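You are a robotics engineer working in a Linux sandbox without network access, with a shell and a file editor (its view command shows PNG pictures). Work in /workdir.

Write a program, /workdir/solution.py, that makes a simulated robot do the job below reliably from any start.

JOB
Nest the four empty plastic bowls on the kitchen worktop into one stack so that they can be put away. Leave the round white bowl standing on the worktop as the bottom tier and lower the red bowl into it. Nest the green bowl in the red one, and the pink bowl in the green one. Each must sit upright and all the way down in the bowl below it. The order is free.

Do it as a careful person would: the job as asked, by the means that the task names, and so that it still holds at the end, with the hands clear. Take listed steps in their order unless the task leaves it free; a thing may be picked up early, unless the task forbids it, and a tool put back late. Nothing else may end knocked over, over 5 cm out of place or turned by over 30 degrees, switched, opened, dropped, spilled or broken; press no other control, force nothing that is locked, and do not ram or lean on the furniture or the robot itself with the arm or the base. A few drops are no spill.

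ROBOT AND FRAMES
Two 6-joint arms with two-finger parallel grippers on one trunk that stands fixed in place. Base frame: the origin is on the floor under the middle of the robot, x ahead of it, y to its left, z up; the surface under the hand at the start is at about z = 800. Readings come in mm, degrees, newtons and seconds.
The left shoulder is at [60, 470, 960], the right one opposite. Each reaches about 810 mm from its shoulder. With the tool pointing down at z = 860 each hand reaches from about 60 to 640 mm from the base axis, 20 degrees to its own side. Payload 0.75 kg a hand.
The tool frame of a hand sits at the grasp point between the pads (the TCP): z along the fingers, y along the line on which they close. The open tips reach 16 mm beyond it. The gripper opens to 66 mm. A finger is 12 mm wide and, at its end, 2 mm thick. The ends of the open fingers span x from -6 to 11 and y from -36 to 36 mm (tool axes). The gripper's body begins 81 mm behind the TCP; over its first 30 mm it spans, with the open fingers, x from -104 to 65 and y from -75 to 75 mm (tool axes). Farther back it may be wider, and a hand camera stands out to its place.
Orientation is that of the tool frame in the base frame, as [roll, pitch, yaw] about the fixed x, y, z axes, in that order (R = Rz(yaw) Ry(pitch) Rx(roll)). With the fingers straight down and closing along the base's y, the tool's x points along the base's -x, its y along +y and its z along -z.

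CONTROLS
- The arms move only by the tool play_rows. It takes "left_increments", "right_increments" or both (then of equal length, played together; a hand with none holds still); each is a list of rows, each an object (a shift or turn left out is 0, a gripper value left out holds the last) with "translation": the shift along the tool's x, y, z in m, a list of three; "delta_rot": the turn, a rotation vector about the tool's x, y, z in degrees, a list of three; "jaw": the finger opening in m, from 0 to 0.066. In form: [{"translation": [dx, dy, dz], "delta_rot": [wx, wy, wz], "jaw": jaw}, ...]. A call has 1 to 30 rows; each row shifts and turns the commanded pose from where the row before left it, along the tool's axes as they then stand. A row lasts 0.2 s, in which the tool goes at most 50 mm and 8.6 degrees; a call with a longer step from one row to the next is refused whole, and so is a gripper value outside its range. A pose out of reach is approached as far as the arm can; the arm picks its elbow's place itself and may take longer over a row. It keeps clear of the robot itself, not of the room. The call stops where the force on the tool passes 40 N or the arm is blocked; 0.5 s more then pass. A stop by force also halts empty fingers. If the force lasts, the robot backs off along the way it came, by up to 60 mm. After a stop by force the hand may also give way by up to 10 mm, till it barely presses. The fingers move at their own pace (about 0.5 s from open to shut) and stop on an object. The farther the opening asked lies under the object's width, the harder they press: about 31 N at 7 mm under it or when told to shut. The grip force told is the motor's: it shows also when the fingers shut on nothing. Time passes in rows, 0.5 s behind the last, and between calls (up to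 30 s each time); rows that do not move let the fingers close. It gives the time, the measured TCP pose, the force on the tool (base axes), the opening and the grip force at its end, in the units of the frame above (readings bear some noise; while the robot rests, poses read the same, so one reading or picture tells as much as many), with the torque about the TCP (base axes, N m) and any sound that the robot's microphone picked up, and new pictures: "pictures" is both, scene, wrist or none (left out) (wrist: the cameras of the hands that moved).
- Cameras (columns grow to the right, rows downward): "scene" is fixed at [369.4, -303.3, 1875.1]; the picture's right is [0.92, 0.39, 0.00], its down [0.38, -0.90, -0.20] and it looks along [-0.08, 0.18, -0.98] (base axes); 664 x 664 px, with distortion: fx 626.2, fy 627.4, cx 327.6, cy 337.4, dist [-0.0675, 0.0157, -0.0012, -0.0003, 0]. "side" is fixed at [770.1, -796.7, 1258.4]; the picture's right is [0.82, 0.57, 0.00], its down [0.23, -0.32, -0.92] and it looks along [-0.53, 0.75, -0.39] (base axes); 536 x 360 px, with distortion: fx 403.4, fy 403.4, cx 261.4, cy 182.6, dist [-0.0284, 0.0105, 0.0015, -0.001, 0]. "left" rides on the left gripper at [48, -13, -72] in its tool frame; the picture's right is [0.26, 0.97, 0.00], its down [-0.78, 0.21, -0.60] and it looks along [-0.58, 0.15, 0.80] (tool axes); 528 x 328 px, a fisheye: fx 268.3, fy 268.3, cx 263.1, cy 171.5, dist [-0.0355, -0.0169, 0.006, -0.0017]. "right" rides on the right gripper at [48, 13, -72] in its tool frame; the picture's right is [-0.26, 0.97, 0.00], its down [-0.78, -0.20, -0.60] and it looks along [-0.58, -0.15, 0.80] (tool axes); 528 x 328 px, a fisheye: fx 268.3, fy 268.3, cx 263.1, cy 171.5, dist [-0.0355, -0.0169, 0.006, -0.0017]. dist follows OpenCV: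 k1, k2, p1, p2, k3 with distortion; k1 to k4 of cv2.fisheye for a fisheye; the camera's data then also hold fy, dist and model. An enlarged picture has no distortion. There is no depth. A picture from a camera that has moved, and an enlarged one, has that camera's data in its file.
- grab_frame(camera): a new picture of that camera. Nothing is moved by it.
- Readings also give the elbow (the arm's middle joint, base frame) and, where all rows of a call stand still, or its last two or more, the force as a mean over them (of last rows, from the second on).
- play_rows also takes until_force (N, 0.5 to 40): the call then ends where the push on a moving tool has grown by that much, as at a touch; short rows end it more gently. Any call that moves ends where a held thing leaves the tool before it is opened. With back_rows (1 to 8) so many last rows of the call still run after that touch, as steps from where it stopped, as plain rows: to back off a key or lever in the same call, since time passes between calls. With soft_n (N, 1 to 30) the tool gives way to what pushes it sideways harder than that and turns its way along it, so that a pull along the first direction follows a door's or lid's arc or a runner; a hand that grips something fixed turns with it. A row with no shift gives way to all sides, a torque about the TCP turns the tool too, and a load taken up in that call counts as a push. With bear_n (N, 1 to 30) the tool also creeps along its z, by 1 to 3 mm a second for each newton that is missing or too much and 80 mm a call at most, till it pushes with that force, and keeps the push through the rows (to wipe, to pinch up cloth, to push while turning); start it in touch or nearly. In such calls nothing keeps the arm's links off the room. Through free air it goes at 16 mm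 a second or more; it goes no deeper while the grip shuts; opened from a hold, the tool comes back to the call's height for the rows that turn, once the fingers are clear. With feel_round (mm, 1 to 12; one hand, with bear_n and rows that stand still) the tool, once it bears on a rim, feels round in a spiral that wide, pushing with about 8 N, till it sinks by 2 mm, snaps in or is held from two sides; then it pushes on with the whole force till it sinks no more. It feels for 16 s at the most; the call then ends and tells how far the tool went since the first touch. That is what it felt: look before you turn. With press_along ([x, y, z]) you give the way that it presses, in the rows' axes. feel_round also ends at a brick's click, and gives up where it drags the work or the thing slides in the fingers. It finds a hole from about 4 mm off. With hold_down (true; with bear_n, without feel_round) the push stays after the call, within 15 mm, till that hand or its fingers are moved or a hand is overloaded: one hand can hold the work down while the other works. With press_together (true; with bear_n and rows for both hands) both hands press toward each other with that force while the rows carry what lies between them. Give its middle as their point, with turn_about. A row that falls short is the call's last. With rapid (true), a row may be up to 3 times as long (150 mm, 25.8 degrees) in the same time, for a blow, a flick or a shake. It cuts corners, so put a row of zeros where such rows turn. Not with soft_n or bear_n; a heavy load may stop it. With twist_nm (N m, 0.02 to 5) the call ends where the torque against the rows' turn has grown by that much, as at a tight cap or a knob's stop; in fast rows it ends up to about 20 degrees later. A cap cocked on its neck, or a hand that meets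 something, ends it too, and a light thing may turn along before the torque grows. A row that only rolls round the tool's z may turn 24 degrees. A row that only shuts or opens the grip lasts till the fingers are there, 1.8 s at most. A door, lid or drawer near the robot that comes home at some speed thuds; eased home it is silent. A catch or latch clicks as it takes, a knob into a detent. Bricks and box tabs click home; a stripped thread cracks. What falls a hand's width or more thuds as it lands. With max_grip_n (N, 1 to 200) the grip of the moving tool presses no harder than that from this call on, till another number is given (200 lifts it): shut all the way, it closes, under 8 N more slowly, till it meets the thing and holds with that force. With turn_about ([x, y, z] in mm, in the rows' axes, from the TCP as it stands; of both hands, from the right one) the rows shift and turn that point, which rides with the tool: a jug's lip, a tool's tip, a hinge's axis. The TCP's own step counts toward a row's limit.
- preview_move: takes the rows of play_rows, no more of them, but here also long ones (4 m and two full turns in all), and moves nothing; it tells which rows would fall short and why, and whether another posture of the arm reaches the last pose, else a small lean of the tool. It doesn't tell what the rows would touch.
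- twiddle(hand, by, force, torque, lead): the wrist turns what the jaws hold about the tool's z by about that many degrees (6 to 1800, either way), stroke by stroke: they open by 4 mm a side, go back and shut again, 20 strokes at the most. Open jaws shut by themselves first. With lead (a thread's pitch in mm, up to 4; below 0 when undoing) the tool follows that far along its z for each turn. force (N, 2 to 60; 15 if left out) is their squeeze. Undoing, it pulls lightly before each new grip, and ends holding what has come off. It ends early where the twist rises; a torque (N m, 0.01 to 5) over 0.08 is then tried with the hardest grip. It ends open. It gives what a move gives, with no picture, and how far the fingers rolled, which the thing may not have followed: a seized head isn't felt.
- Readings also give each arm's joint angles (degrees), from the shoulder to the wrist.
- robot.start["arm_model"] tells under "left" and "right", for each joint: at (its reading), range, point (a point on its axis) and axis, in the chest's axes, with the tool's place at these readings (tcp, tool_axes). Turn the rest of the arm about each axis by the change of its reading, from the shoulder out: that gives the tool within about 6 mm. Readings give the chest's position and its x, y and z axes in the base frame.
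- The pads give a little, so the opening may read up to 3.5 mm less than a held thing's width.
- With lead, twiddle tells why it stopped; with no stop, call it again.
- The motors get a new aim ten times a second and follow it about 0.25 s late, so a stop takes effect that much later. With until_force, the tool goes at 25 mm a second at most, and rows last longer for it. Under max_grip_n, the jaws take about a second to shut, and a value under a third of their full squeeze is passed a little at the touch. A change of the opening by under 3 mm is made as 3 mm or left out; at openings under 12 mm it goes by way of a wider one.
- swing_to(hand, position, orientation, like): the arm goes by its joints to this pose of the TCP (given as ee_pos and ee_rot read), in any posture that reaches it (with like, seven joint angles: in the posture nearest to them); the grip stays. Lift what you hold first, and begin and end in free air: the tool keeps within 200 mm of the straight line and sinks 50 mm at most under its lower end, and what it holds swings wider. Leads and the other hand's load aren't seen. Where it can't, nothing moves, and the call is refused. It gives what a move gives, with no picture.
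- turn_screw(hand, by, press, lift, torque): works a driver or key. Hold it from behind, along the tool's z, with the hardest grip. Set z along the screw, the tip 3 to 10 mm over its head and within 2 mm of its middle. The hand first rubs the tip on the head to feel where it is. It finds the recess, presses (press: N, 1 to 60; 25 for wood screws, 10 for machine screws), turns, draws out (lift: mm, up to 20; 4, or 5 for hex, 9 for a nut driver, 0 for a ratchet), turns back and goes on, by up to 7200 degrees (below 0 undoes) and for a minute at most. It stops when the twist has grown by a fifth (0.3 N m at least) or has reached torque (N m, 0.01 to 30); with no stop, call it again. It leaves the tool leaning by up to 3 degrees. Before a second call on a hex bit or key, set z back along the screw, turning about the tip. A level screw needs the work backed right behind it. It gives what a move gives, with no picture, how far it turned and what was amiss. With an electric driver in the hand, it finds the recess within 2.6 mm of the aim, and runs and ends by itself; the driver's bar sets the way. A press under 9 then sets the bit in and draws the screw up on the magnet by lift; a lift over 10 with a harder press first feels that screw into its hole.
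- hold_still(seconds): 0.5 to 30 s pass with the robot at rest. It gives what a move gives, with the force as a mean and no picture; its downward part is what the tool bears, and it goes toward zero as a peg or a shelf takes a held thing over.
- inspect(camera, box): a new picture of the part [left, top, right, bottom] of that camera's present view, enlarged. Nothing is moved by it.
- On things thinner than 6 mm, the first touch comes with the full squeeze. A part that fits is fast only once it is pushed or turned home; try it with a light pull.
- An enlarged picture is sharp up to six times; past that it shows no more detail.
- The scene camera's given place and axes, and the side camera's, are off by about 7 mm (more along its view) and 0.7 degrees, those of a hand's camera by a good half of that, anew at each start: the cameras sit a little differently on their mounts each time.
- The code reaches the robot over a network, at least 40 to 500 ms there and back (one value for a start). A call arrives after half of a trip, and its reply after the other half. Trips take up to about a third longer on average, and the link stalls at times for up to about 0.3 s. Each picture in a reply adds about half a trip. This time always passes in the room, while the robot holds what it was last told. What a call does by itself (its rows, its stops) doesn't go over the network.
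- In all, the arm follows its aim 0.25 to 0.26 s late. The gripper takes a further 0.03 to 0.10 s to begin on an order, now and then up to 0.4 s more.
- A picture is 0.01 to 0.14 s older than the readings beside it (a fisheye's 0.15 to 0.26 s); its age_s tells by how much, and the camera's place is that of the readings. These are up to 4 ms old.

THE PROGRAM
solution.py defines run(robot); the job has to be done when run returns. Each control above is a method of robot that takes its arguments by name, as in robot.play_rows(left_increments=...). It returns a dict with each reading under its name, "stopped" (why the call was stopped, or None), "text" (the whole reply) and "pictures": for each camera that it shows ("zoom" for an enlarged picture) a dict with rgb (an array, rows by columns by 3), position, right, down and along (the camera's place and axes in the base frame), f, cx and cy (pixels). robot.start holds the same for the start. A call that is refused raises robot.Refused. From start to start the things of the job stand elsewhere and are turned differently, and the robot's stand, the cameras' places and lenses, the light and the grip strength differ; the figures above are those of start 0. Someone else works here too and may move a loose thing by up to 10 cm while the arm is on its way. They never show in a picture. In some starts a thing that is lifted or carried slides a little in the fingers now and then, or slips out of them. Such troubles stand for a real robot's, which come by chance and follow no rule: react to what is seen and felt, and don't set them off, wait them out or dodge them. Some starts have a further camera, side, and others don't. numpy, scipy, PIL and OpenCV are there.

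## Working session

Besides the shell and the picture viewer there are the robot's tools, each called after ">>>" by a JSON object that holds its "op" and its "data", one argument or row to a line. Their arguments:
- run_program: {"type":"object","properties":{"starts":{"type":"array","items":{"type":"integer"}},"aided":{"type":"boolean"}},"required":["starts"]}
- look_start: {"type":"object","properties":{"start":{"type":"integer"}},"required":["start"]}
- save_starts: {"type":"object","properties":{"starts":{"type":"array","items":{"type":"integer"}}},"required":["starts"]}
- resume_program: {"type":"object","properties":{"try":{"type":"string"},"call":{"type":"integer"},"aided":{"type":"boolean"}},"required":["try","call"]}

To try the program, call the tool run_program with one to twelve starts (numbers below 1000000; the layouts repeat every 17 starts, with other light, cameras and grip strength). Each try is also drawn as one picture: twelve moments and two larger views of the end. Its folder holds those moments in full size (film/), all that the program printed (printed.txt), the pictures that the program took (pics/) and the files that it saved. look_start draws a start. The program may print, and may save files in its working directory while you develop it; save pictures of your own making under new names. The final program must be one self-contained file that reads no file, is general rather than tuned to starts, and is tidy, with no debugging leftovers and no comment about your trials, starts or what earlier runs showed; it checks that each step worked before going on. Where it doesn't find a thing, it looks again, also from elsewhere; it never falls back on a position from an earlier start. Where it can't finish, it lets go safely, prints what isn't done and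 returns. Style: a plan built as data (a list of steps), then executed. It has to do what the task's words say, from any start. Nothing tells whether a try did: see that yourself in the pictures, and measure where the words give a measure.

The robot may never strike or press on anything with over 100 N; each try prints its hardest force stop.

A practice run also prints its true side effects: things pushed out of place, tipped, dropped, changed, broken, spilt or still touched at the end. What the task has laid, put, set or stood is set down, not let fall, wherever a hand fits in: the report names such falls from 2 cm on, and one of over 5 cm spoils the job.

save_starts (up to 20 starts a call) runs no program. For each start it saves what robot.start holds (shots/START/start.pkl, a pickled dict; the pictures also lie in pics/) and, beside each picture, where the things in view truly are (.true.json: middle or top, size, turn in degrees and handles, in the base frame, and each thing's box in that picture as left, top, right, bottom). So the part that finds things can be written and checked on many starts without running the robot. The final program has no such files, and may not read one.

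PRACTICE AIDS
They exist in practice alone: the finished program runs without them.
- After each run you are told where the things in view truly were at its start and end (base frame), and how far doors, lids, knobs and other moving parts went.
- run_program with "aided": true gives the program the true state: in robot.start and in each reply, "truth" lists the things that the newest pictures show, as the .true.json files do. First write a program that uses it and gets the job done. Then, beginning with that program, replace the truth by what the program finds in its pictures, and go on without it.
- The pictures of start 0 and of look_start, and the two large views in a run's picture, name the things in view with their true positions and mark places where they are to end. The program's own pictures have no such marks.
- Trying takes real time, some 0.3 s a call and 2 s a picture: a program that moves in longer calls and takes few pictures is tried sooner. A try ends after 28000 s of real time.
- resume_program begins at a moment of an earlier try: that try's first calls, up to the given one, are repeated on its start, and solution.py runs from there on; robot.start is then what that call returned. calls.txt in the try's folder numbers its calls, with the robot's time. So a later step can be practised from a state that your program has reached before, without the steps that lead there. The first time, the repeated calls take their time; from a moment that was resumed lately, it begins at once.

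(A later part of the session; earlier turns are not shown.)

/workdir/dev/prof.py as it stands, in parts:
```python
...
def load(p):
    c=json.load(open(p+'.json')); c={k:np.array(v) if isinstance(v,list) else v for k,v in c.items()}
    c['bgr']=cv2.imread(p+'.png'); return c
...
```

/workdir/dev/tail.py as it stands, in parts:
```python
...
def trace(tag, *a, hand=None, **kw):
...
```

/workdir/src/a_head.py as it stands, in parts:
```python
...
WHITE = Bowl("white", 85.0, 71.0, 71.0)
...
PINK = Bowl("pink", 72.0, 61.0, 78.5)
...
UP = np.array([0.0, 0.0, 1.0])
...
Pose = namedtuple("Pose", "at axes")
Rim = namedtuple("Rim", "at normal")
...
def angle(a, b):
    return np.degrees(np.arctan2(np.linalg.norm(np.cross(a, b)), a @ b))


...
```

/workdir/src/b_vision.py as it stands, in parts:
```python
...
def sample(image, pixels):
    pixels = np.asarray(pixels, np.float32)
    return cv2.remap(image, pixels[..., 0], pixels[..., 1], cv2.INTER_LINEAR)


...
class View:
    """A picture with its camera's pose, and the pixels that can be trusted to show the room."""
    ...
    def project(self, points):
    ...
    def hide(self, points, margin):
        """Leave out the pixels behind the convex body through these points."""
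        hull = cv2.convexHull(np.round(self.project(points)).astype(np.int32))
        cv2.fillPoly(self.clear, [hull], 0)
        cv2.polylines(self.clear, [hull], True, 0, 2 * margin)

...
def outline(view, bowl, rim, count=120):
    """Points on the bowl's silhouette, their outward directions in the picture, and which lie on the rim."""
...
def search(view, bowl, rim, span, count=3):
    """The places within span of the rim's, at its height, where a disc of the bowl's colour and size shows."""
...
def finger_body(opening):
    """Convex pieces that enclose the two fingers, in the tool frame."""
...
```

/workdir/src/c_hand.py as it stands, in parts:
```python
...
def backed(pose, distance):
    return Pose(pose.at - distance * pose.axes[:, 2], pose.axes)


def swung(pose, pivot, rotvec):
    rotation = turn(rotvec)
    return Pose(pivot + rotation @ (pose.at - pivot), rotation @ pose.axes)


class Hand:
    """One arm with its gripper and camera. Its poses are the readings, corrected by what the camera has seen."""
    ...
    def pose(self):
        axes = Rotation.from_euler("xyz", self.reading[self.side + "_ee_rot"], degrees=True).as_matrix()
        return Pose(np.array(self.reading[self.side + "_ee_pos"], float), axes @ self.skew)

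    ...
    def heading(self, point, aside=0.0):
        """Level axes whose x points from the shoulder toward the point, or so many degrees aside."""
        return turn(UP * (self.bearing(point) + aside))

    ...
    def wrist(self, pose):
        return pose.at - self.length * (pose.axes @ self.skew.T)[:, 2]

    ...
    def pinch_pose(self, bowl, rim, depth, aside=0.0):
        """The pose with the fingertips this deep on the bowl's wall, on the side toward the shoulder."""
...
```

```bash
cd /workdir; cat > /tmp/v.py <<'EOF'
exec(open('/workdir/dev/vis.py').read()+open('/workdir/src/c_hand.py').read())
class R: start=pickle.load(open('/workdir/shots/1/start.pkl','rb'))
h=Hand(R,'right'); pic=R.start['pictures']['right']
white=np.array([405.,-100,871]); seat=white+UP*7.5
for back in (110,130,150):
  for fwd in (0,30,50,70):
    row=[]
    for side in (0,-20,20):
      for lean in (0,12):
        p=h.pinch_pose(PINK,Rim(seat,UP),16); H=h.heading(seat)
        q=backed(p,back); q=Pose(q.at+H[:,0]*fwd+H[:,1]*side,q.axes); q=swung(q,q.at,lean*H[:,1])
        v=View(pic,Pose(q.at+q.axes@h.mount.at,q.axes@h.mount.axes))
        for pc in finger_body(66): v.hide(q.at+pc@q.axes.T,3)
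        P=outline(v,PINK,Rim(seat+UP*5,UP))[0]; a=(sample(v.clear,v.project(P)[None])>.99).mean()
        v.hide(P,2); W=outline(v,WHITE,Rim(white,UP))[0]; b=(sample(v.clear,v.project(W)[None])>.99).mean()
        d=v.pose.at-seat
        row.append(f'{a:.2f}/{b:.2f} {angle(d,UP):.0f}°')
    print(back,fwd,' | '.join(row), 'reach',round(np.linalg.norm(h.wrist(q)-h.shoulder)-np.linalg.norm(h.wrist(p)-h.shoulder)))
EOF
python3 /tmp/v.py
```

```text
110 0 0.88/0.45 43° | 0.88/0.54 39° | 0.91/0.66 44° | 0.85/0.68 41° | 0.76/0.36 42° | 0.75/0.39 38° reach 46
110 30 0.81/0.43 37° | 0.80/0.51 33° | 0.98/0.54 39° | 0.88/0.70 35° | 0.69/0.36 36° | 0.68/0.41 32° reach 72
110 50 0.77/0.38 33° | 0.75/0.47 29° | 0.94/0.42 35° | 0.92/0.58 32° | 0.67/0.33 31° | 0.68/0.41 27° reach 89
110 70 0.66/0.35 28° | 0.75/0.47 24° | 0.78/0.38 31° | 0.90/0.49 28° | 0.59/0.32 26° | 0.67/0.46 21° reach 107
130 0 0.93/0.47 41° | 0.88/0.57 38° | 0.95/0.68 42° | 0.87/0.68 39° | 0.76/0.38 40° | 0.79/0.42 37° reach 49
130 30 0.81/0.44 36° | 0.85/0.53 32° | 1.00/0.56 37° | 0.90/0.72 34° | 0.69/0.37 35° | 0.74/0.43 31° reach 75
130 50 0.78/0.39 32° | 0.80/0.52 28° | 1.00/0.47 34° | 0.93/0.65 30° | 0.67/0.38 30° | 0.71/0.46 26° reach 92
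130 70 0.68/0.38 27° | 0.78/0.55 24° | 0.79/0.41 30° | 0.98/0.57 27° | 0.63/0.34 25° | 0.68/0.52 21° reach 109
150 0 0.93/0.48 40° | 0.92/0.59 36° | 1.00/0.67 41° | 0.88/0.69 38° | 0.76/0.39 39° | 0.85/0.44 36° reach 54
150 30 0.82/0.44 34° | 0.91/0.54 31° | 1.00/0.57 36° | 0.92/0.73 33° | 0.70/0.38 33° | 0.77/0.46 30° reach 79
150 50 0.78/0.45 31° | 0.85/0.55 27° | 1.00/0.50 33° | 0.95/0.67 29° | 0.67/0.40 29° | 0.72/0.47 26° reach 95
150 70 0.72/0.42 27° | 0.78/0.62 23° | 0.82/0.45 29° | 1.00/0.64 26° | 0.63/0.42 25° | 0.68/0.57 21° reach 112
```

```bash
cd /workdir; grep -v ' mv ' runs/012_start38/trace.txt | sed -n '/pick right green/,/verdict/p' | cut -c1-215 | tail -n 22 | grep -E 'shut|held|aside|gap|release|opened|out|base'; echo; cat > dev/rel.py <<'EOF'
import sys,glob,re
import numpy as np
for r in sys.argv[2:]:
  for d in sorted(glob.glob(f'/workdir/runs/{r}_start*'),key=lambda d:int(d.split('start')[1])):
    L=open(d+'/trace.txt').read().split('\n'); cur=None
    def st(l): return {k:(np.array(list(map(int,p.split()))),int(t),int(y)) for k,p,t,y in re.findall(r'(\w)\[([-\d ]+)\]t(\d+)y(-?\d+)',l)}
    for i,l in enumerate(L):
        if 'STEP' in l: cur=l.split()[-4:-1]
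        m=re.search(r'\] held .*depth ([-0-9.]+).* w ([0-9.]+)',l)
        if m: dep,w=float(m[1]),float(m[2])
        if '] release' in l and cur[0]=='nest' and cur[2]==sys.argv[1] and '|' in l:
            a=st(l); o=st(L[i+1]); e=st([x for x in L[i:] if '] out' in x][0]); k=cur[2][0]; lo={'r':'w','g':'r','p':'g'}[k]
            sh=np.array([60,470 if cur[1]=='left' else -470]); u=a['w'][0][:2]-sh; u=u/np.linalg.norm(u); off=(a[k][0]-a[lo][0])[:2]
            print(d.split('/')[-1].ljust(12),cur[1][0],f'dep {dep:4.0f} w {w} h {a[k][0][2]-{"r":863,"g":864,"p":878}[k]:3d} rad {off@u:4.0f} tan {u[0]*off[1]-u[1]*off[0]:4.0f} t{a[k][1]} mis {(a[k][2]-a[lo][2]+18)%36-18:3d} | open z{o[k][0][2]} t{o[k][1]} lo t{o[lo][1]} | end z{e[k][0][2]} t{e[k][1]} mis {(e[k][2]-e[lo][2]+18)%36-18:3d}')
EOF
python3 dev/rel.py green 011 012
```

```text
[ 39  68.0] before shut [-0.6 -0.2  0.1]
[ 40  70.0] shut     3.6 | r[ 535 -153  863]t0y-51 w[ 534 -152  871]t0y-85 g[502  48 858]t4y110 p[501 293 861]t0y-117
[ 42  71.6] held     r green sh 0.33/0.52 at [497.7  53.3 877.6] n [ 1.1 -4. ] err [-3.3  5.3  1.9] tilt 4 depth 28.4 tool [ 11.  -60.4   9.4] [  3.5 -19. ] w 3.6
[ 42  71.6] aside    -12.536260991052231 -11.447500866430897
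[ 45  76.8] held     r green sh 0.34/0.52 at [ 520.4 -144.8  955.6] n [ 0.2 -0.5] err [-1.6  7.2  0.9] tilt 0 depth 28.1 tool [ 10.9 -60.4   9.7] [  3.5 -18.9] w 3.4
[ 45  76.8] base     r white sh 0.20/0.21 at [ 531.2 -144.8  873.6] n [0. 0.] err [-2.8  7.2  2.3] tilt 0 rel [-10.8   0.   82.1] true [-12.    0.   83.5]
[ 45  76.8] aside    -12.411636305714886 -11.308880301893474
[ 47  79.6] held     r green sh 0.34/0.51 at [ 532.  -143.1  907.3] n [-0.1  0.1] err [-2.   7.9  1.5] tilt 1 depth 27.9 tool [ 11.  -60.5   9.8] [  3.4 -18.9] w 3.4
[ 47  79.6] base     r white sh 0.18/0.18 at [ 531.5 -144.5  873.6] n [-0.  0.] err [-2.5  7.5  2.3] tilt 0 rel [ 0.5  1.4 33.7] true [ 0.   1.  34.5]
[ 47  79.6] aside    -12.389431526005737 -11.339663317551924
[ 49  81.7] base     r white sh 0.18/0.19 at [ 531.4 -144.6  875.2] n [-0.   0.1] err [-2.6  7.4  4. ] tilt 0 rel [ 2.1 -0.3 13.2] true [ 2.  -1.  16.5]
[ 49  81.7] gap      20.0 [ 2.1 -0.3 19.2]
[ 49  81.7] release   | r[ 535 -153  863]t0y-51 w[ 534 -152  871]t0y-85 g[ 536 -153  888]t1y79 p[501 293 861]t0y-117
[ 50  83.3] opened    | r[ 534 -153  863]t1y-50 w[ 533 -152  871]t0y-85 g[ 536 -152  874]t0y80 p[501 293 861]t0y-117
[ 51  85.5] out      [  2.9  -0.3 -47.2] | r[ 536 -152  863]t0y-50 w[ 533 -152  871]t0y-84 g[ 529 -151  871]t9y82 p[501 293 861]t0y-117

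011_start1   r dep   26 w 2.2 h  25 rad   -2 tan    1 t0 mis  10 | open z869 t3 lo t0 | end z864 t0 mis   3
011_start2   r dep   27 w 4.2 h  22 rad    3 tan   -1 t1 mis   1 | open z869 t2 lo t0 | end z864 t0 mis   0
011_start3   r dep   29 w 3.4 h  22 rad    0 tan   -1 t1 mis   8 | open z873 t3 lo t2 | end z864 t0 mis   2
011_start4   r dep   29 w 3.1 h  23 rad    0 tan   -1 t0 mis  -8 | open z872 t4 lo t1 | end z864 t0 mis   0
011_start5   r dep   29 w 2.3 h  23 rad    1 tan    0 t1 mis  11 | open z872 t3 lo t0 | end z864 t0 mis   5
011_start7   r dep   22 w 2.1 h  20 rad   -1 tan   -1 t1 mis  -2 | open z866 t2 lo t0 | end z864 t0 mis  -1
011_start8   l dep   26 w 2.2 h  23 rad   -0 tan   -2 t1 mis   3 | open z867 t5 lo t0 | end z864 t0 mis   1
011_start11  r dep   26 w 4.1 h  25 rad   -2 tan   -3 t2 mis   4 | open z870 t5 lo t1 | end z864 t0 mis   3
011_start12  r dep   28 w 4.1 h  22 rad    2 tan   -1 t1 mis   3 | open z872 t5 lo t1 | end z864 t0 mis   2
011_start13  r dep   24 w 3.4 h  23 rad    1 tan   -2 t1 mis   3 | open z867 t4 lo t0 | end z864 t0 mis   3
011_start14  r dep   30 w 2.4 h  21 rad   -1 tan   -4 t2 mis  12 | open z872 t5 lo t2 | end z864 t0 mis   4
011_start39  r dep   26 w 2.4 h  26 rad   -2 tan   -1 t0 mis  11 | open z869 t2 lo t1 | end z864 t0 mis   2
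012_start15  r dep   26 w 4.0 h  22 rad    1 tan    0 t1 mis  -1 | open z868 t2 lo t0 | end z864 t0 mis  -1
012_start16  r dep   26 w 2.3 h  25 rad   -3 tan   -0 t2 mis   4 | open z866 t2 lo t0 | end z864 t0 mis   4
012_start18  r dep   27 w 2.3 h  23 rad   -1 tan   -1 t1 mis   5 | open z867 t2 lo t1 | end z864 t0 mis   4
012_start19  r dep   26 w 4.2 h  17 rad    1 tan    1 t1 mis  -1 | open z871 t2 lo t2 | end z864 t0 mis  -1
012_start20  r dep   27 w 3.8 h  21 rad    1 tan    1 t2 mis   6 | open z869 t4 lo t1 | end z864 t0 mis   0
012_start22  r dep   20 w 2.0 h  22 rad   -2 tan   -2 t2 mis   8 | open z866 t3 lo t0 | end z864 t0 mis   6
012_start25  l dep   26 w 2.2 h  24 rad    1 tan   -3 t1 mis   6 | open z867 t5 lo t0 | end z864 t0 mis   0
012_start27  r dep   29 w 2.0 h  19 rad    0 tan    0 t1 mis   3 | open z871 t2 lo t4 | end z864 t0 mis   0
012_start30  r dep   30 w 4.0 h  19 rad    2 tan    1 t1 mis   0 | open z872 t1 lo t2 | end z864 t0 mis   2
012_start31  r dep   25 w 2.2 h  20 rad   -0 tan   -1 t0 mis   9 | open z871 t2 lo t1 | end z864 t0 mis   4
012_start33  l dep   28 w 3.8 h  21 rad    4 tan    1 t1 mis  -1 | open z871 t2 lo t1 | end z864 t0 mis  -1
012_start38  r dep   28 w 3.4 h  24 rad    1 tan   -1 t1 mis -14 | open z874 t0 lo t1 | end z871 t9 mis -12
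012_start38  r dep   12 w 2.2 h  12 rad    4 tan    2 t1 mis -17 | open z871 t2 lo t2 | end z868 t1 mis -16
```

```bash
cd /workdir; cat > dev/corn.py <<'EOF'
import sys,glob,re
import numpy as np
rows=[]
wrap=lambda a:(a+18)%36-18
for r in sys.argv[1:]:
  for d in sorted(glob.glob(f'/workdir/runs/{r}_start*'),key=lambda d:int(d.split('start')[1])):
    L=open(d+'/trace.txt').read().split('\n'); cur=None
    def st(l): return {k:(np.array(list(map(int,p.split()))),int(t),int(y)) for k,p,t,y in re.findall(r'(\w)\[([-\d ]+)\]t(\d+)y(-?\d+)',l)}
    for i,l in enumerate(L):
        if 'STEP' in l: cur=l.split()[-4:-1]
        m=re.search(r'\] held .*depth ([-0-9.]+) tool \[(.*?)\] \[(.*?)\] w ([0-9.]+)',l)
        if m: dep,w=float(m[1]),float(m[4]); tool=np.array(m[2].split(),float); nx=float(m[3].split()[0])
        m=re.search(r'\] aside +(\S+) (\S+)',l)
        if m: aside,corner=float(m[1]),float(m[2])
        if '] release' in l and cur[0]=='nest' and '|' in l:
            a=st(l); e=st([x for x in L[i:] if '] out' in x][0]); k=cur[2][0]
            sh=np.array([60,470 if cur[1]=='left' else -470]); u=a['w'][0][:2]-sh; b=np.degrees(np.arctan2(u[1],u[0]))
            tw=np.degrees(np.arctan2((tool[0]-3)*(1 if cur[1]=='left' else -1),62))
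            rows.append((k,cur[1][0],d.split('/')[-1],w,tw,corner,wrap(a[k][2]-b-aside),wrap(a[k][2]-b-aside-corner),wrap(e[k][2]-a[k][2]),wrap(a[k][2]-a['w'][2]),wrap(e[k][2]-e['w'][2])))
for k in 'rgp':
    R=[r for r in rows if r[0]==k]
    for h in 'rl':
        F=[r for r in R if r[3]<=2.7 and r[1]==h]
        if F: print(k,h,'flat err',[int(round(r[7])) for r in F])
    print(k,'corner (hand w twist true-yaw-rel err):',' '.join(f'({r[1]} {r[3]} {r[4]:.0f} {r[6]:.0f} {r[7]:.0f})' for r in sorted(R,key=lambda r:r[4]) if r[3]>2.7))
print('red vs white before->after',[(int(r[9]),int(r[10])) for r in sorted(rows,key=lambda r:r[9]) if r[0]=='r'])
EOF
python3 dev/corn.py 011 012
```

```text
r r flat err [2, 3, -1, 5, -2, -3, -2, 0, 1, 0, 2, 2, 2, -1, 4, 2, -1, 1, 1]
r corner (hand w twist true-yaw-rel err): (r 3.2 -11 -15 1) (r 3.4 -10 -15 1) (r 3.1 -9 -11 2) (r 3.8 5 6 -2) (r 3.4 8 11 -1)
g r flat err [3, 5, -3, 2, 5, 1, 1, 3, 2, 1, -1]
g l flat err [-1, -1]
g corner (hand w twist true-yaw-rel err): (r 3.4 -8 -12 0) (r 3.1 -8 -15 -4) (r 3.4 -7 -14 -3) (r 3.8 -6 -10 0) (r 4.0 -3 -4 0) (l 3.8 -2 -3 1) (r 4.2 -2 -2 0) (r 4.1 -1 -3 -1) (r 4.2 -1 1 2) (r 4.1 0 -2 -3) (r 4.0 4 5 -2) (r 3.4 6 9 -0)
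p r flat err [1, -1, -2, -1, 0, 2, -1, -1, -1, 0, -1]
p l flat err [0, -2, -3, 0, -2, 1, 0, -2, -1, 2]
p corner (hand w twist true-yaw-rel err): (r 2.8 -8 -14 -1) (r 3.1 -6 -12 -2) (r 3.8 -6 -11 -2) (r 4.1 -3 -7 -2) (r 4.2 -3 -7 -3) (r 3.9 -3 -4 -1) (r 4.2 -0 0 1) (l 4.3 1 2 0) (l 4.2 2 1 -1) (l 4.0 4 5 -1) (l 3.6 6 8 -0) (r 3.8 8 8 -5)
red vs white before->after [(-15, -2), (2, -1), (2, -2), (2, -1), (3, -1), (3, -2), (5, 5), (5, 3), (6, 5), (8, 3), (8, 3), (9, 1), (9, 1), (9, -1), (10, 2), (10, 4), (11, 2), (12, 1), (12, 4), (12, 3), (12, 2), (13, 4), (13, 7), (16, -13)]
```

```bash
cd /workdir; for s in 15 16 19 30 31 33 38; do echo == $s; sed -n '/STEP     loosen/,/] out/p' runs/012_start$s/trace.txt | grep -E 'free|before shut|\] shut|held|aside|release|\] out' | awk '/held/{if(h++)next} /aside/{if(a++)next} /free/{h=0;a=0} {print}' | sed -E 's/\[ *([0-9]+) +[0-9.]+\]//; s/ +/ /g; s/sh .*depth/depth/; s/([0-9]\.[0-9])[0-9]+/\1/g' | cut -c1-150; done
```

```text
== 15
 free 15.5 0
 before shut [-1.8 -0.4 37.7]
 shut 2.8 | r[ 438 -153 863]t0y-129 w[ 436 -152 871]t0y-91 g[ 438 -154 865]t1y-129 p[ 437 -154 887]t4y137
 held r pink depth 18.8 tool [ 12.4 -61.9 19.8] [ 4.6 -19. ] w 2.8
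 aside -8.1 -13.5
 release | r[ 437 -154 863]t0y-128 w[ 436 -152 871]t0y-91 g[ 437 -153 865]t1y-126 p[ 437 -152 881]t1y126
 out [ 0.9 -1.4 -46.4] | r[ 433 -156 863]t0y-127 w[ 434 -154 871]t0y-91 g[ 433 -155 864]t0y-127 p[ 433 -155 878]t0y125
== 16
 free 17.1 -45
 before shut [ 4.8 -0.8 34.7]
 shut 4.2 | r[ 450 -101 863]t0y-14 w[ 450 -101 871]t0y-87 g[ 450 -102 864]t0y-12 p[ 447 -100 887]t7y72
 held r pink depth 20.4 tool [ 3.3 -62.4 19. ] [ 0.2 -20.1] w 4.2
 aside 9.0 -0.4
 release | r[ 450 -101 863]t0y-14 w[ 450 -101 871]t0y-87 g[ 450 -101 864]t0y-12 p[ 451 -100 886]t1y125
 out [ -2.2 -0.2 -49.2] | r[ 447 -103 863]t0y-14 w[ 449 -102 871]t0y-87 g[ 447 -103 864]t0y-12 p[ 447 -103 878]t0y132
== 19
 free 14.9 0
 before shut [-2. -2.4 36. ]
 shut 4.2 | r[ 460 -148 863]t0y-159 w[ 460 -145 871]t0y23 g[ 460 -148 865]t1y-124 p[ 459 -151 887]t3y-107
 held r pink depth 16.2 tool [ 6.2 -61.9 24.1] [ 0.3 -20.9] w 4.2
 aside -14.9 -4.0
 release | r[ 463 -146 863]t0y-159 w[ 461 -145 871]t0y22 g[ 464 -146 864]t0y-125 p[ 466 -145 882]t2y-125
 out [ -0.8 -0.4 -47. ] | r[ 463 -146 863]t0y-159 w[ 461 -145 871]t0y22 g[ 463 -146 864]t0y-124 p[ 463 -146 878]t0y-124
== 30
 free 31.7 15
 before shut [ 0.9 3. 36.8]
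 shut 2.3 | r[ 448 -154 863]t0y-159 w[ 449 -152 871]t0y-88 g[ 448 -153 864]t0y-81 p[ 445 -161 887]t14y-74
 held r pink depth 18.6 tool [ -0.8 -61.9 21.6] [ -1. -20.8] w 2.2
 aside -7.0 18.0
 release | r[ 451 -151 863]t0y-159 w[ 449 -152 871]t0y-88 g[ 451 -150 864]t0y-81 p[ 452 -150 885]t2y-95
 out [ 1.6 0.1 -46.4] | r[ 448 -154 863]t0y-159 w[ 449 -152 871]t0y-88 g[ 447 -154 864]t0y-81 p[ 447 -154 884]t0y-94
 free 12.0 0
 before shut [-1. -2.7 31.5]
 shut 2.3 | r[ 447 -150 863]t0y-156 w[ 448 -151 871]t0y-87 g[ 446 -150 864]t0y-79 p[ 446 -151 884]t2y-90
 held r pink depth 16.9 tool [ -4.4 -60.7 25.5] [ -2.3 -22.7] w 2.3
 aside 10.5 18.0
 release | r[ 449 -150 863]t0y-154 w[ 448 -151 871]t0y-87 g[ 449 -150 864]t0y-77 p[ 450 -149 880]t2y-77
 out [ -0. -0.9 -47.7] | r[ 447 -152 863]t0y-156 w[ 448 -151 871]t0y-87 g[ 448 -152 864]t0y-79 p[ 448 -152 878]t0y-79
== 31
 free 17.7 -45
 before shut [-2.6 0.3 38. ]
 shut 2.2 | r[399 -93 863]t0y97 w[400 -95 871]t0y-86 g[399 -93 864]t0y-118 p[398 -91 887]t2y163
 held r pink depth 21.2 tool [ -7.6 -61.1 19. ] [ -4.8 -20.3] w 2.2
 aside -1.5 18.0
 release | r[399 -94 863]t0y98 w[400 -95 871]t0y-86 g[398 -95 865]t1y-116 p[396 -99 886]t1y-152
 out [ -0.5 -1.8 -46.2] | r[397 -97 863]t0y98 w[399 -96 871]t0y-85 g[397 -97 864]t0y-115 p[397 -97 878]t0y-151
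== 33
 free 9.5 0
 before shut [ 4.9 -3.9 34.8]
 shut 3.1 | r[ 456 -100 863]t0y-17 w[454 -98 871]t0y-90 g[ 457 -100 865]t2y-17 p[ 457 -100 888]t5y70
 held r pink depth 18.1 tool [ 10.1 -61.8 21.6] [ 3.7 -20.1] w 3.1
 aside -10.9 -10.4
 release | r[457 -99 863]t0y-16 w[455 -98 871]t0y-90 g[458 -98 865]t1y-16 p[456 -97 884]t4y57
 out [ 3.1 -0.3 -45.6] | r[ 456 -100 863]t0y-16 w[455 -98 871]t0y-90 g[ 456 -100 864]t0y-16 p[ 456 -100 878]t0y56
== 38
 free 9.2 -15
 before shut [-0.4 -0.7 27.2]
 shut 2.2 | r[ 539 -160 863]t0y-62 w[ 540 -158 871]t0y-99 g[ 531 -159 872]t11y73 p[501 293 861]t0y-117
 held r green depth 12.3 tool [ 12.8 -58.8 28.9] [ 4. -22.] w 2.2
 aside 13.4 18.0
 release | r[ 538 -160 863]t0y-63 w[ 539 -158 871]t0y-99 g[ 540 -156 876]t1y100 p[501 293 861]t0y-117
 out [ -0.8 -2.4 -48.7] | r[ 538 -159 863]t0y-64 w[ 537 -159 871]t0y-98 g[ 537 -159 868]t1y100 p[501 293 861]t0y-117
 free 19.5 0
 before shut [ 1.3 -1.5 35.2]
 shut 2.2 | r[ 530 -153 863]t0y-59 w[ 531 -155 871]t0y-98 g[ 530 -153 864]t0y126 p[ 527 -158 889]t9y-132
 held r pink depth 15.8 tool [ -7.1 -61.4 24. ] [ -5.2 -19.9] w 2.2
 aside 7.4 18.0
 release | r[ 530 -153 863]t0y-59 w[ 531 -155 871]t0y-98 g[ 530 -153 864]t0y127 p[ 531 -155 884]t1y-123
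 out [ -2.3 1.4 -46.9] | r[ 530 -153 863]t0y-59 w[ 531 -155 871]t0y-98 g[ 530 -153 864]t0y126 p[ 530 -153 878]t0y-126
```

```bash
cd /workdir && ls && cat dev/build.sh && cat src/a_head.py && cat src/b_vision.py
```

```text
__pycache__
dev
pics
runs
shots
solution.py
src
start0
#!/bin/bash
cd /workdir; cat src/a_head.py src/b_vision.py src/c_hand.py src/d_job.py dev/tail.py > solution.py; python3 -m py_compile solution.py
"""Nest the red, green and pink bowls in the white one.

Each bowl is pinched by its wall, carried level, lowered into the stack and let go just above its
seat. The overhead camera tells roughly where the bowls are. The last centimetres are steered by the
hand's own camera, which measures the bowls relative to the fingers, so that the errors of the arm's
readings cancel. Units are mm and degrees; a bowl's place is the middle of its rim.
"""
import copy
from collections import Counter, namedtuple

import cv2
import numpy as np
from scipy.spatial.transform import Rotation

Bowl = namedtuple("Bowl", "name radius height seat")  # seat: its rim over the worktop when nested
WHITE = Bowl("white", 85.0, 71.0, 71.0)
RED = Bowl("red", 75.0, 59.0, 64.0)
GREEN = Bowl("green", 70.0, 56.0, 65.0)
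PINK = Bowl("pink", 72.0, 61.0, 78.5)
BOWLS = (WHITE, RED, GREEN, PINK)  # from the bottom tier up
PROFILE = ((1.0, 0.0), (0.79, 0.56), (0.42, 1.0))  # (share of the radius, share of the height below the rim)

WALL_SLOPE = 21.5  # of the wall under the rim, from the vertical
FLAT = 36.0  # the walls have ten flats, and a bowl sinks deepest where its flats lie on those below
PINCH_RADIUS = 0.925  # share of the rim's radius at which the pads meet

WORKTOP = 800.0
UP = np.array([0.0, 0.0, 1.0])
HANDS = ("left", "right")

Pose = namedtuple("Pose", "at axes")
Rim = namedtuple("Rim", "at normal")
Fit = namedtuple("Fit", "at normal share seen")  # the shares of the outline that are confirmed and can be seen


def unit(v):
    return v / np.linalg.norm(v, axis=-1, keepdims=True)


def flat(v):
    return np.array([v[0], v[1], 0.0])


def at_height(point, height):
    return flat(point) + height * UP


def apart(a, b):
    """The distance between two points as seen from above."""
    return np.linalg.norm(flat(a - b))


def turn(rotvec):
    return Rotation.from_rotvec(rotvec, degrees=True).as_matrix()


def turn_between(before, after):
    """The rotation vector that takes one set of axes to the other, in the first."""
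    return Rotation.from_matrix(before.T @ after).as_rotvec(degrees=True)


def angle(a, b):
    return np.degrees(np.arctan2(np.linalg.norm(np.cross(a, b)), a @ b))


def ramp(x, zero, one):
    return np.clip((x - zero) / (one - zero), 0.0, 1.0)


def across(normal):
    """Two unit vectors at right angles to the normal and to each other."""
    first = unit(np.cross(normal, np.eye(3)[np.abs(normal).argmin()]))
    return first, np.cross(normal, first)


# ---------------------------------------------------------------- seeing

def sample(image, pixels):
    pixels = np.asarray(pixels, np.float32)
    return cv2.remap(image, pixels[..., 0], pixels[..., 1], cv2.INTER_LINEAR)


def balanced(rgb):
    """The picture with the cast of its greyish parts set to that of mildly warm light."""
    _, saturation, value = np.moveaxis(cv2.cvtColor(rgb, cv2.COLOR_RGB2HSV), -1, 0)
    cast = rgb[(saturation < 0.5) & (value > 0.15) & (value < 0.97)].sum(0) + 1
    gains = np.array([1.08, 1.0, 0.93]) * cast.mean() / cast
    return (rgb * np.where(rgb > 0.98, gains.max(), gains)).astype(np.float32)


class View:
    """A picture with its camera's pose, and the pixels that can be trusted to show the room."""

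    def __init__(self, picture, pose=None):
        self.picture = picture
        self.pose = pose or Pose(np.array(picture["position"], float),
                                 np.column_stack([picture["right"], picture["down"], picture["along"]]))
        self.rgb = picture["rgb"].astype(np.float32) / 255
        self.clear = np.zeros(self.rgb.shape[:2], np.float32)
        self.clear[1:-1, 1:-1] = 1
        self.hsv = cv2.cvtColor(cv2.GaussianBlur(balanced(self.rgb), (0, 0), 0.7), cv2.COLOR_RGB2HSV)

    def project(self, points):
        picture = self.picture
        x, y, z = np.moveaxis((points - self.pose.at) @ self.pose.axes, -1, 0)
        k = picture.get("dist")
        if picture.get("model") == "fisheye":
            r = np.hypot(x, y) + 1e-9
            t = np.minimum(np.arctan2(r, z), 1.5)
            scale = t * (1 + k[0] * t ** 2 + k[1] * t ** 4 + k[2] * t ** 6 + k[3] * t ** 8) / r
            u, v = x * scale, y * scale
        else:
            u, v = x / np.maximum(z, 1.0), y / np.maximum(z, 1.0)
            if k is not None:
                r2 = np.minimum(u * u + v * v, 2.0)
                radial = 1 + k[0] * r2 + k[1] * r2 ** 2 + k[4] * r2 ** 3
                u, v = (u * radial + 2 * k[2] * u * v + k[3] * (r2 + 2 * u * u),
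                        v * radial + 2 * k[3] * u * v + k[2] * (r2 + 2 * v * v))
        return np.stack([picture["cx"] + picture["f"] * u,
                         picture["cy"] + picture.get("fy", picture["f"]) * v], -1)

    def hide(self, points, margin):
        """Leave out the pixels behind the convex body through these points."""
        hull = cv2.convexHull(np.round(self.project(points)).astype(np.int32))
        cv2.fillPoly(self.clear, [hull], 0)
        cv2.polylines(self.clear, [hull], True, 0, 2 * margin)

    def likeness(self, bowl):
        """How well each pixel matches the bowl's colour, from 0 to 1."""
        hue, saturation, value = np.moveaxis(self.hsv, -1, 0)
        hue = (hue + 180) % 360 - 180
        if bowl is WHITE:
            match = ramp(value * (1 - saturation), 0.12, 0.6) * ramp(saturation, 0.6, 0.4)
        else:
            hues, saturations = {"red": ((-7, -2, 8, 13), (0.4, 0.7)),
                                 "green": ((52, 66, 105, 125), (0.35, 0.6)),
                                 "pink": ((-75, -62, -6, -1), (0.15, 0.4))}[bowl.name]
            strength = np.maximum(ramp(saturation, *saturations) * ramp(value, 0.08, 0.25),
                                  ramp(saturation * value, 0.17, 0.35))
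            match = ramp(hue, hues[0], hues[1]) * ramp(hue, hues[3], hues[2]) * strength
        return match.astype(np.float32)


def circle(rim, radius, count):
    a = np.linspace(0, 2 * np.pi, count, endpoint=False)[:, None]
    first, second = across(rim.normal)
    return rim.at + radius * (np.cos(a) * first + np.sin(a) * second)


def outline(view, bowl, rim, count=120):
    """Points on the bowl's silhouette, their outward directions in the picture, and which lie on the rim."""
    rings = np.vstack([circle(Rim(rim.at - rim.normal * down * bowl.height, rim.normal), share * bowl.radius - 0.4, 96)
                       for share, down in PROFILE])
    toward = unit(rim.at - view.pose.at)
    rays = rings - view.pose.at
    depth = np.maximum(rays @ toward, 1.0)
    plane = rays @ np.column_stack(across(toward)) / depth[:, None]
    hull = cv2.convexHull((1000 * plane).astype(np.float32), returnPoints=False).ravel()
    hull = np.append(hull, hull[0])
    way = np.append(0, np.cumsum(np.linalg.norm(np.diff(unit(rays[hull]), axis=0), axis=1)))
    stops = np.linspace(0, way[-1], count, endpoint=False)
    points = np.column_stack([np.interp(stops, way, rings[hull, i]) for i in range(3)])
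    pixels = view.project(points)
    outward = unit((np.roll(pixels, 1, 0) - np.roll(pixels, -1, 0))[:, ::-1] * [1, -1] + 1e-9)
    outward *= np.sign(((pixels - view.project(rim.at)) * outward).sum())
    return points, outward, (rim.at - points) @ rim.normal < 1.0


def find_edges(view, likeness, pixels, outward, reach):
    """For each pixel, how far outward the bowl's colour ends, and whether such an edge is there."""
    steps = np.arange(-reach - 4, reach + 4.1, 0.5)
    lines = pixels[:, None] + steps[:, None] * outward[:, None]
    match, colour = sample(likeness, lines), sample(view.rgb, lines)
    kernel = np.array([[1.0] * 7 + [0] * 3 + [-1.0] * 7], np.float32) / 7
    drop = cv2.filter2D(match, -1, kernel)[:, 8:-8]
    drop *= cv2.erode(sample(view.clear, lines), np.ones((1, 13)))[:, 8:-8] > 0.99
    best = (drop * (1 - 0.3 * np.abs(steps[8:-8]) / reach)).argmax(1)
    rows = np.arange(len(pixels))
    window = colour[rows[:, None], best[:, None] + np.arange(17)]
    change = window[:, :4].mean(1) - window[:, -4:].mean(1)
    slope = np.maximum(-np.diff(np.einsum("nkc,nc->nk", window, change), axis=1), 0)[:, 2:-2]
    slope = np.maximum(slope - 0.4 * slope.max(1, keepdims=True), 0) + 1e-9
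    shift = slope @ (np.arange(12) - 5.5) * 0.5 / slope.sum(1)
    return steps[best + 8] + shift, drop[rows, best] > 0.22


def stepped(rim, axes, step):
    return Rim(rim.at + step[:3], turn(step[3] * axes[0] + step[4] * axes[1]) @ rim.normal)


def pinch_point(pads, rim):
    """Where the pads' centre line crosses the plane of the rim."""
    along = pads.axes[:, 2]
    return pads.at + along * ((rim.at - pads.at) @ rim.normal) / (along @ rim.normal)


def fit_bowl(view, bowl, guess, lean, rise=50.0, reach=14, pinch=None):
    """Fit the bowl's silhouette to the picture.

    The guess's normal is believed to within lean degrees and its height to within rise mm. pinch is
    the pose of pads that hold the wall. Returns None if too little of the outline is found.
    """
    likeness = view.likeness(bowl)
    at, normal = guess.at, guess.normal
    for width in (reach, reach, reach / 2, reach / 2, 5, 4, 3, 3):
        points, outward, on_rim = outline(view, bowl, Rim(at, normal))
        pixels = view.project(points)
        offsets, found = find_edges(view, likeness, pixels, outward, max(round(width), 3))
        if found.sum() < 12:
            return None
        axes = across(normal)
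        motions = list(np.eye(3)) + [np.radians(np.cross(axis, points - at)) for axis in axes]
        slopes = np.column_stack([((view.project(points + m) - pixels) * outward).sum(1) for m in motions])
        beliefs = [np.r_[0, 0, 0, [np.cross(axis, normal) @ e for axis in axes]] / lean for e in across(guess.normal)]
        misses = [-np.degrees(normal @ e) / lean for e in across(guess.normal)]
        looseness = np.array([50.0, 50.0, rise])
        beliefs = np.vstack([beliefs, np.eye(3, 5) / looseness[:, None]])
        misses = np.r_[misses, (guess.at - at) / looseness]
        if pinch:
            found &= on_rim
            radii = [np.linalg.norm(pinch_point(pinch, moved) - moved.at)
                     for moved in (stepped(Rim(at, normal), axes, step) for step in np.eye(6, 5, -1))]
            beliefs = np.vstack([beliefs, np.subtract(radii[1:], radii[0])])
            misses = np.append(misses, PINCH_RADIUS * bowl.radius - radii[0])
        step = np.zeros(5)
        for scale in np.geomspace(width, max(width / 6, 0.8), 6):
            weights = found * np.where(on_rim, 0.5, 0.1) / (1 + ((offsets - slopes @ step) / scale) ** 2) ** 2
            information = slopes.T @ (weights[:, None] * slopes) + beliefs.T @ beliefs
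            step = np.linalg.solve(information, slopes.T @ (weights * offsets) + beliefs.T @ misses)
        at, normal = stepped(Rim(at, normal), axes, step)
    confirmed = found & (np.abs(offsets - slopes @ step) < np.where(on_rim, 1.5, 3.0))
    blending = sample(likeness, (pixels + 4 * outward)[None])[0] > 0.7
    in_view = sample(view.clear, pixels[None])[0] > 0.99
    return Fit(at, normal, confirmed.mean(), (in_view & (confirmed | ~blending)).mean())


def search(view, bowl, rim, span, count=3):
    """The places within span of the rim's, at its height, where a disc of the bowl's colour and size shows."""
    cell = 3.0
    reach = np.arange(-span - 1.3 * bowl.radius, span + 1.3 * bowl.radius, cell)
    first, second = across(rim.normal)
    grid = rim.at + reach[:, None, None] * first + reach[None, :, None] * second
    pixels = view.project(grid)
    clear = sample(view.clear, pixels)
    match = sample(view.likeness(bowl), pixels) * clear
    half = int(1.3 * bowl.radius / cell)
    distance = np.hypot(*np.mgrid[-half:half + 1, -half:half + 1]) * cell / bowl.radius

    def mean_in(inner, outer):
        ring = ((distance > inner) & (distance < outer)).astype(np.float32)
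        ring /= ring.sum()
        seen = cv2.filter2D(clear, -1, ring, borderType=cv2.BORDER_CONSTANT)
        return cv2.filter2D(match, -1, ring, borderType=cv2.BORDER_CONSTANT) / (seen + 0.05), seen

    (inside, seen), (outside, _) = mean_in(0.84, 0.98), mean_in(1.04, 1.2)
    score = (inside - outside) * ramp(seen, 0.1, 0.3) * (np.linalg.norm(grid - rim.at, axis=-1) <= span)
    places = []
    while len(places) < count and score.max() > 0.12:
        at = grid[np.unravel_index(score.argmax(), score.shape)]
        places.append(Rim(at, rim.normal))
        score[np.linalg.norm(grid - at, axis=-1) < 0.6 * bowl.radius] = 0
    return places


def finger_body(opening):
    """Convex pieces that enclose the two fingers, in the tool frame."""
    sections = ((17, -2, 9, 4), (-32, -19, 19, 23), (-36, -22, 25, 28), (-70, -26, 25, 28))  # z, x from, x to, thickness
    corners = [np.array([(x, y, z) for x in (low, high) for y in (0, thick)]) for z, low, high, thick in sections]
    share = np.linspace(0, 1, 6)[:, None, None]
    return [((a + share * (b - a)).reshape(-1, 3) + [0, opening / 2, 0]) * [1, side, 1]
            for a, b in zip(corners, corners[1:]) for side in (1, -1)]


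def mount_error(view, opening):
    """How far a hand camera sits from its stated place, from the outline of the open fingers.

    The view is posed in the tool frame.
    """
    edges = (((-1.0, 0.1, 16), (-13.9, 3.6, -20), (-1, -1, 0), 20),  # from, to, outward, samples
             ((8.2, 3.8, 16), (16.0, 17.4, -20), (1, 1, 0), 20),
             ((-0.2, 0.1, 16), (7.4, 0.1, 16), (0, -1, 0.3), 8))
    shade = np.sqrt(255 * view.hsv[..., 2] + 4)
    error = np.zeros(3)
    for span, cell, gap in ((15, 1.0, 2.0), (1.0, 0.25, 1.2)):
        line = np.arange(-span, span + cell / 2, cell)
        trials = error + np.stack(np.meshgrid(line, line, line), -1).reshape(-1, 3)
        score = 0
        for side in ([1, 1, 1], [1, -1, 1]):
            for start, end, away, count in edges:
                points = (np.linspace(start, end, count + 2)[1:-1] + [0, opening / 2, 0]) * side
                pixels = view.project(points)
                normal = unit(np.gradient(pixels, axis=0)[:, ::-1] * [1, -1])
                normal *= np.sign(((view.project(points + np.multiply(away, side)) - pixels) * normal).sum())
                pixels = view.project(points - trials[:, None])
                step = sample(shade, pixels + gap * normal) - sample(shade, pixels - gap * normal)
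                score = score + np.clip(step, 0, 4).sum(1)
        error = trials[np.argmax(score)]
    return error


def best(fits, share):
    """The fit that the picture confirms most, if it confirms at least this share of the outline."""
    return max((fit for fit in fits if fit and fit.share >= share), key=lambda fit: fit.share, default=None)


def find_bowl(view, bowl, near, span, share, **looseness):
    """Fit the bowl where it is expected, unless the picture clearly favours another place within span."""
    expected = best([fit_bowl(view, bowl, Rim(near, UP), **looseness)], share)
    others = [fit_bowl(view, bowl, rim, **looseness) for rim in search(view, bowl, Rim(near, UP), span)]
    return best(others, 1.2 * expected.share if expected else share) or expected


def find_below(view, bowl, rim, lower, guess, reach):
    """Fit what shows of the lower bowl beside another that is in or over it."""
    view = copy.copy(view)
    view.clear = view.clear.copy()
    view.hide(outline(view, bowl, rim)[0], 2)
    fit = fit_bowl(view, lower, Rim(guess, UP), lean=0.7, rise=4, reach=reach)
    return fit if fit and fit.share > max(0.09, 0.45 * fit.seen) else None
```

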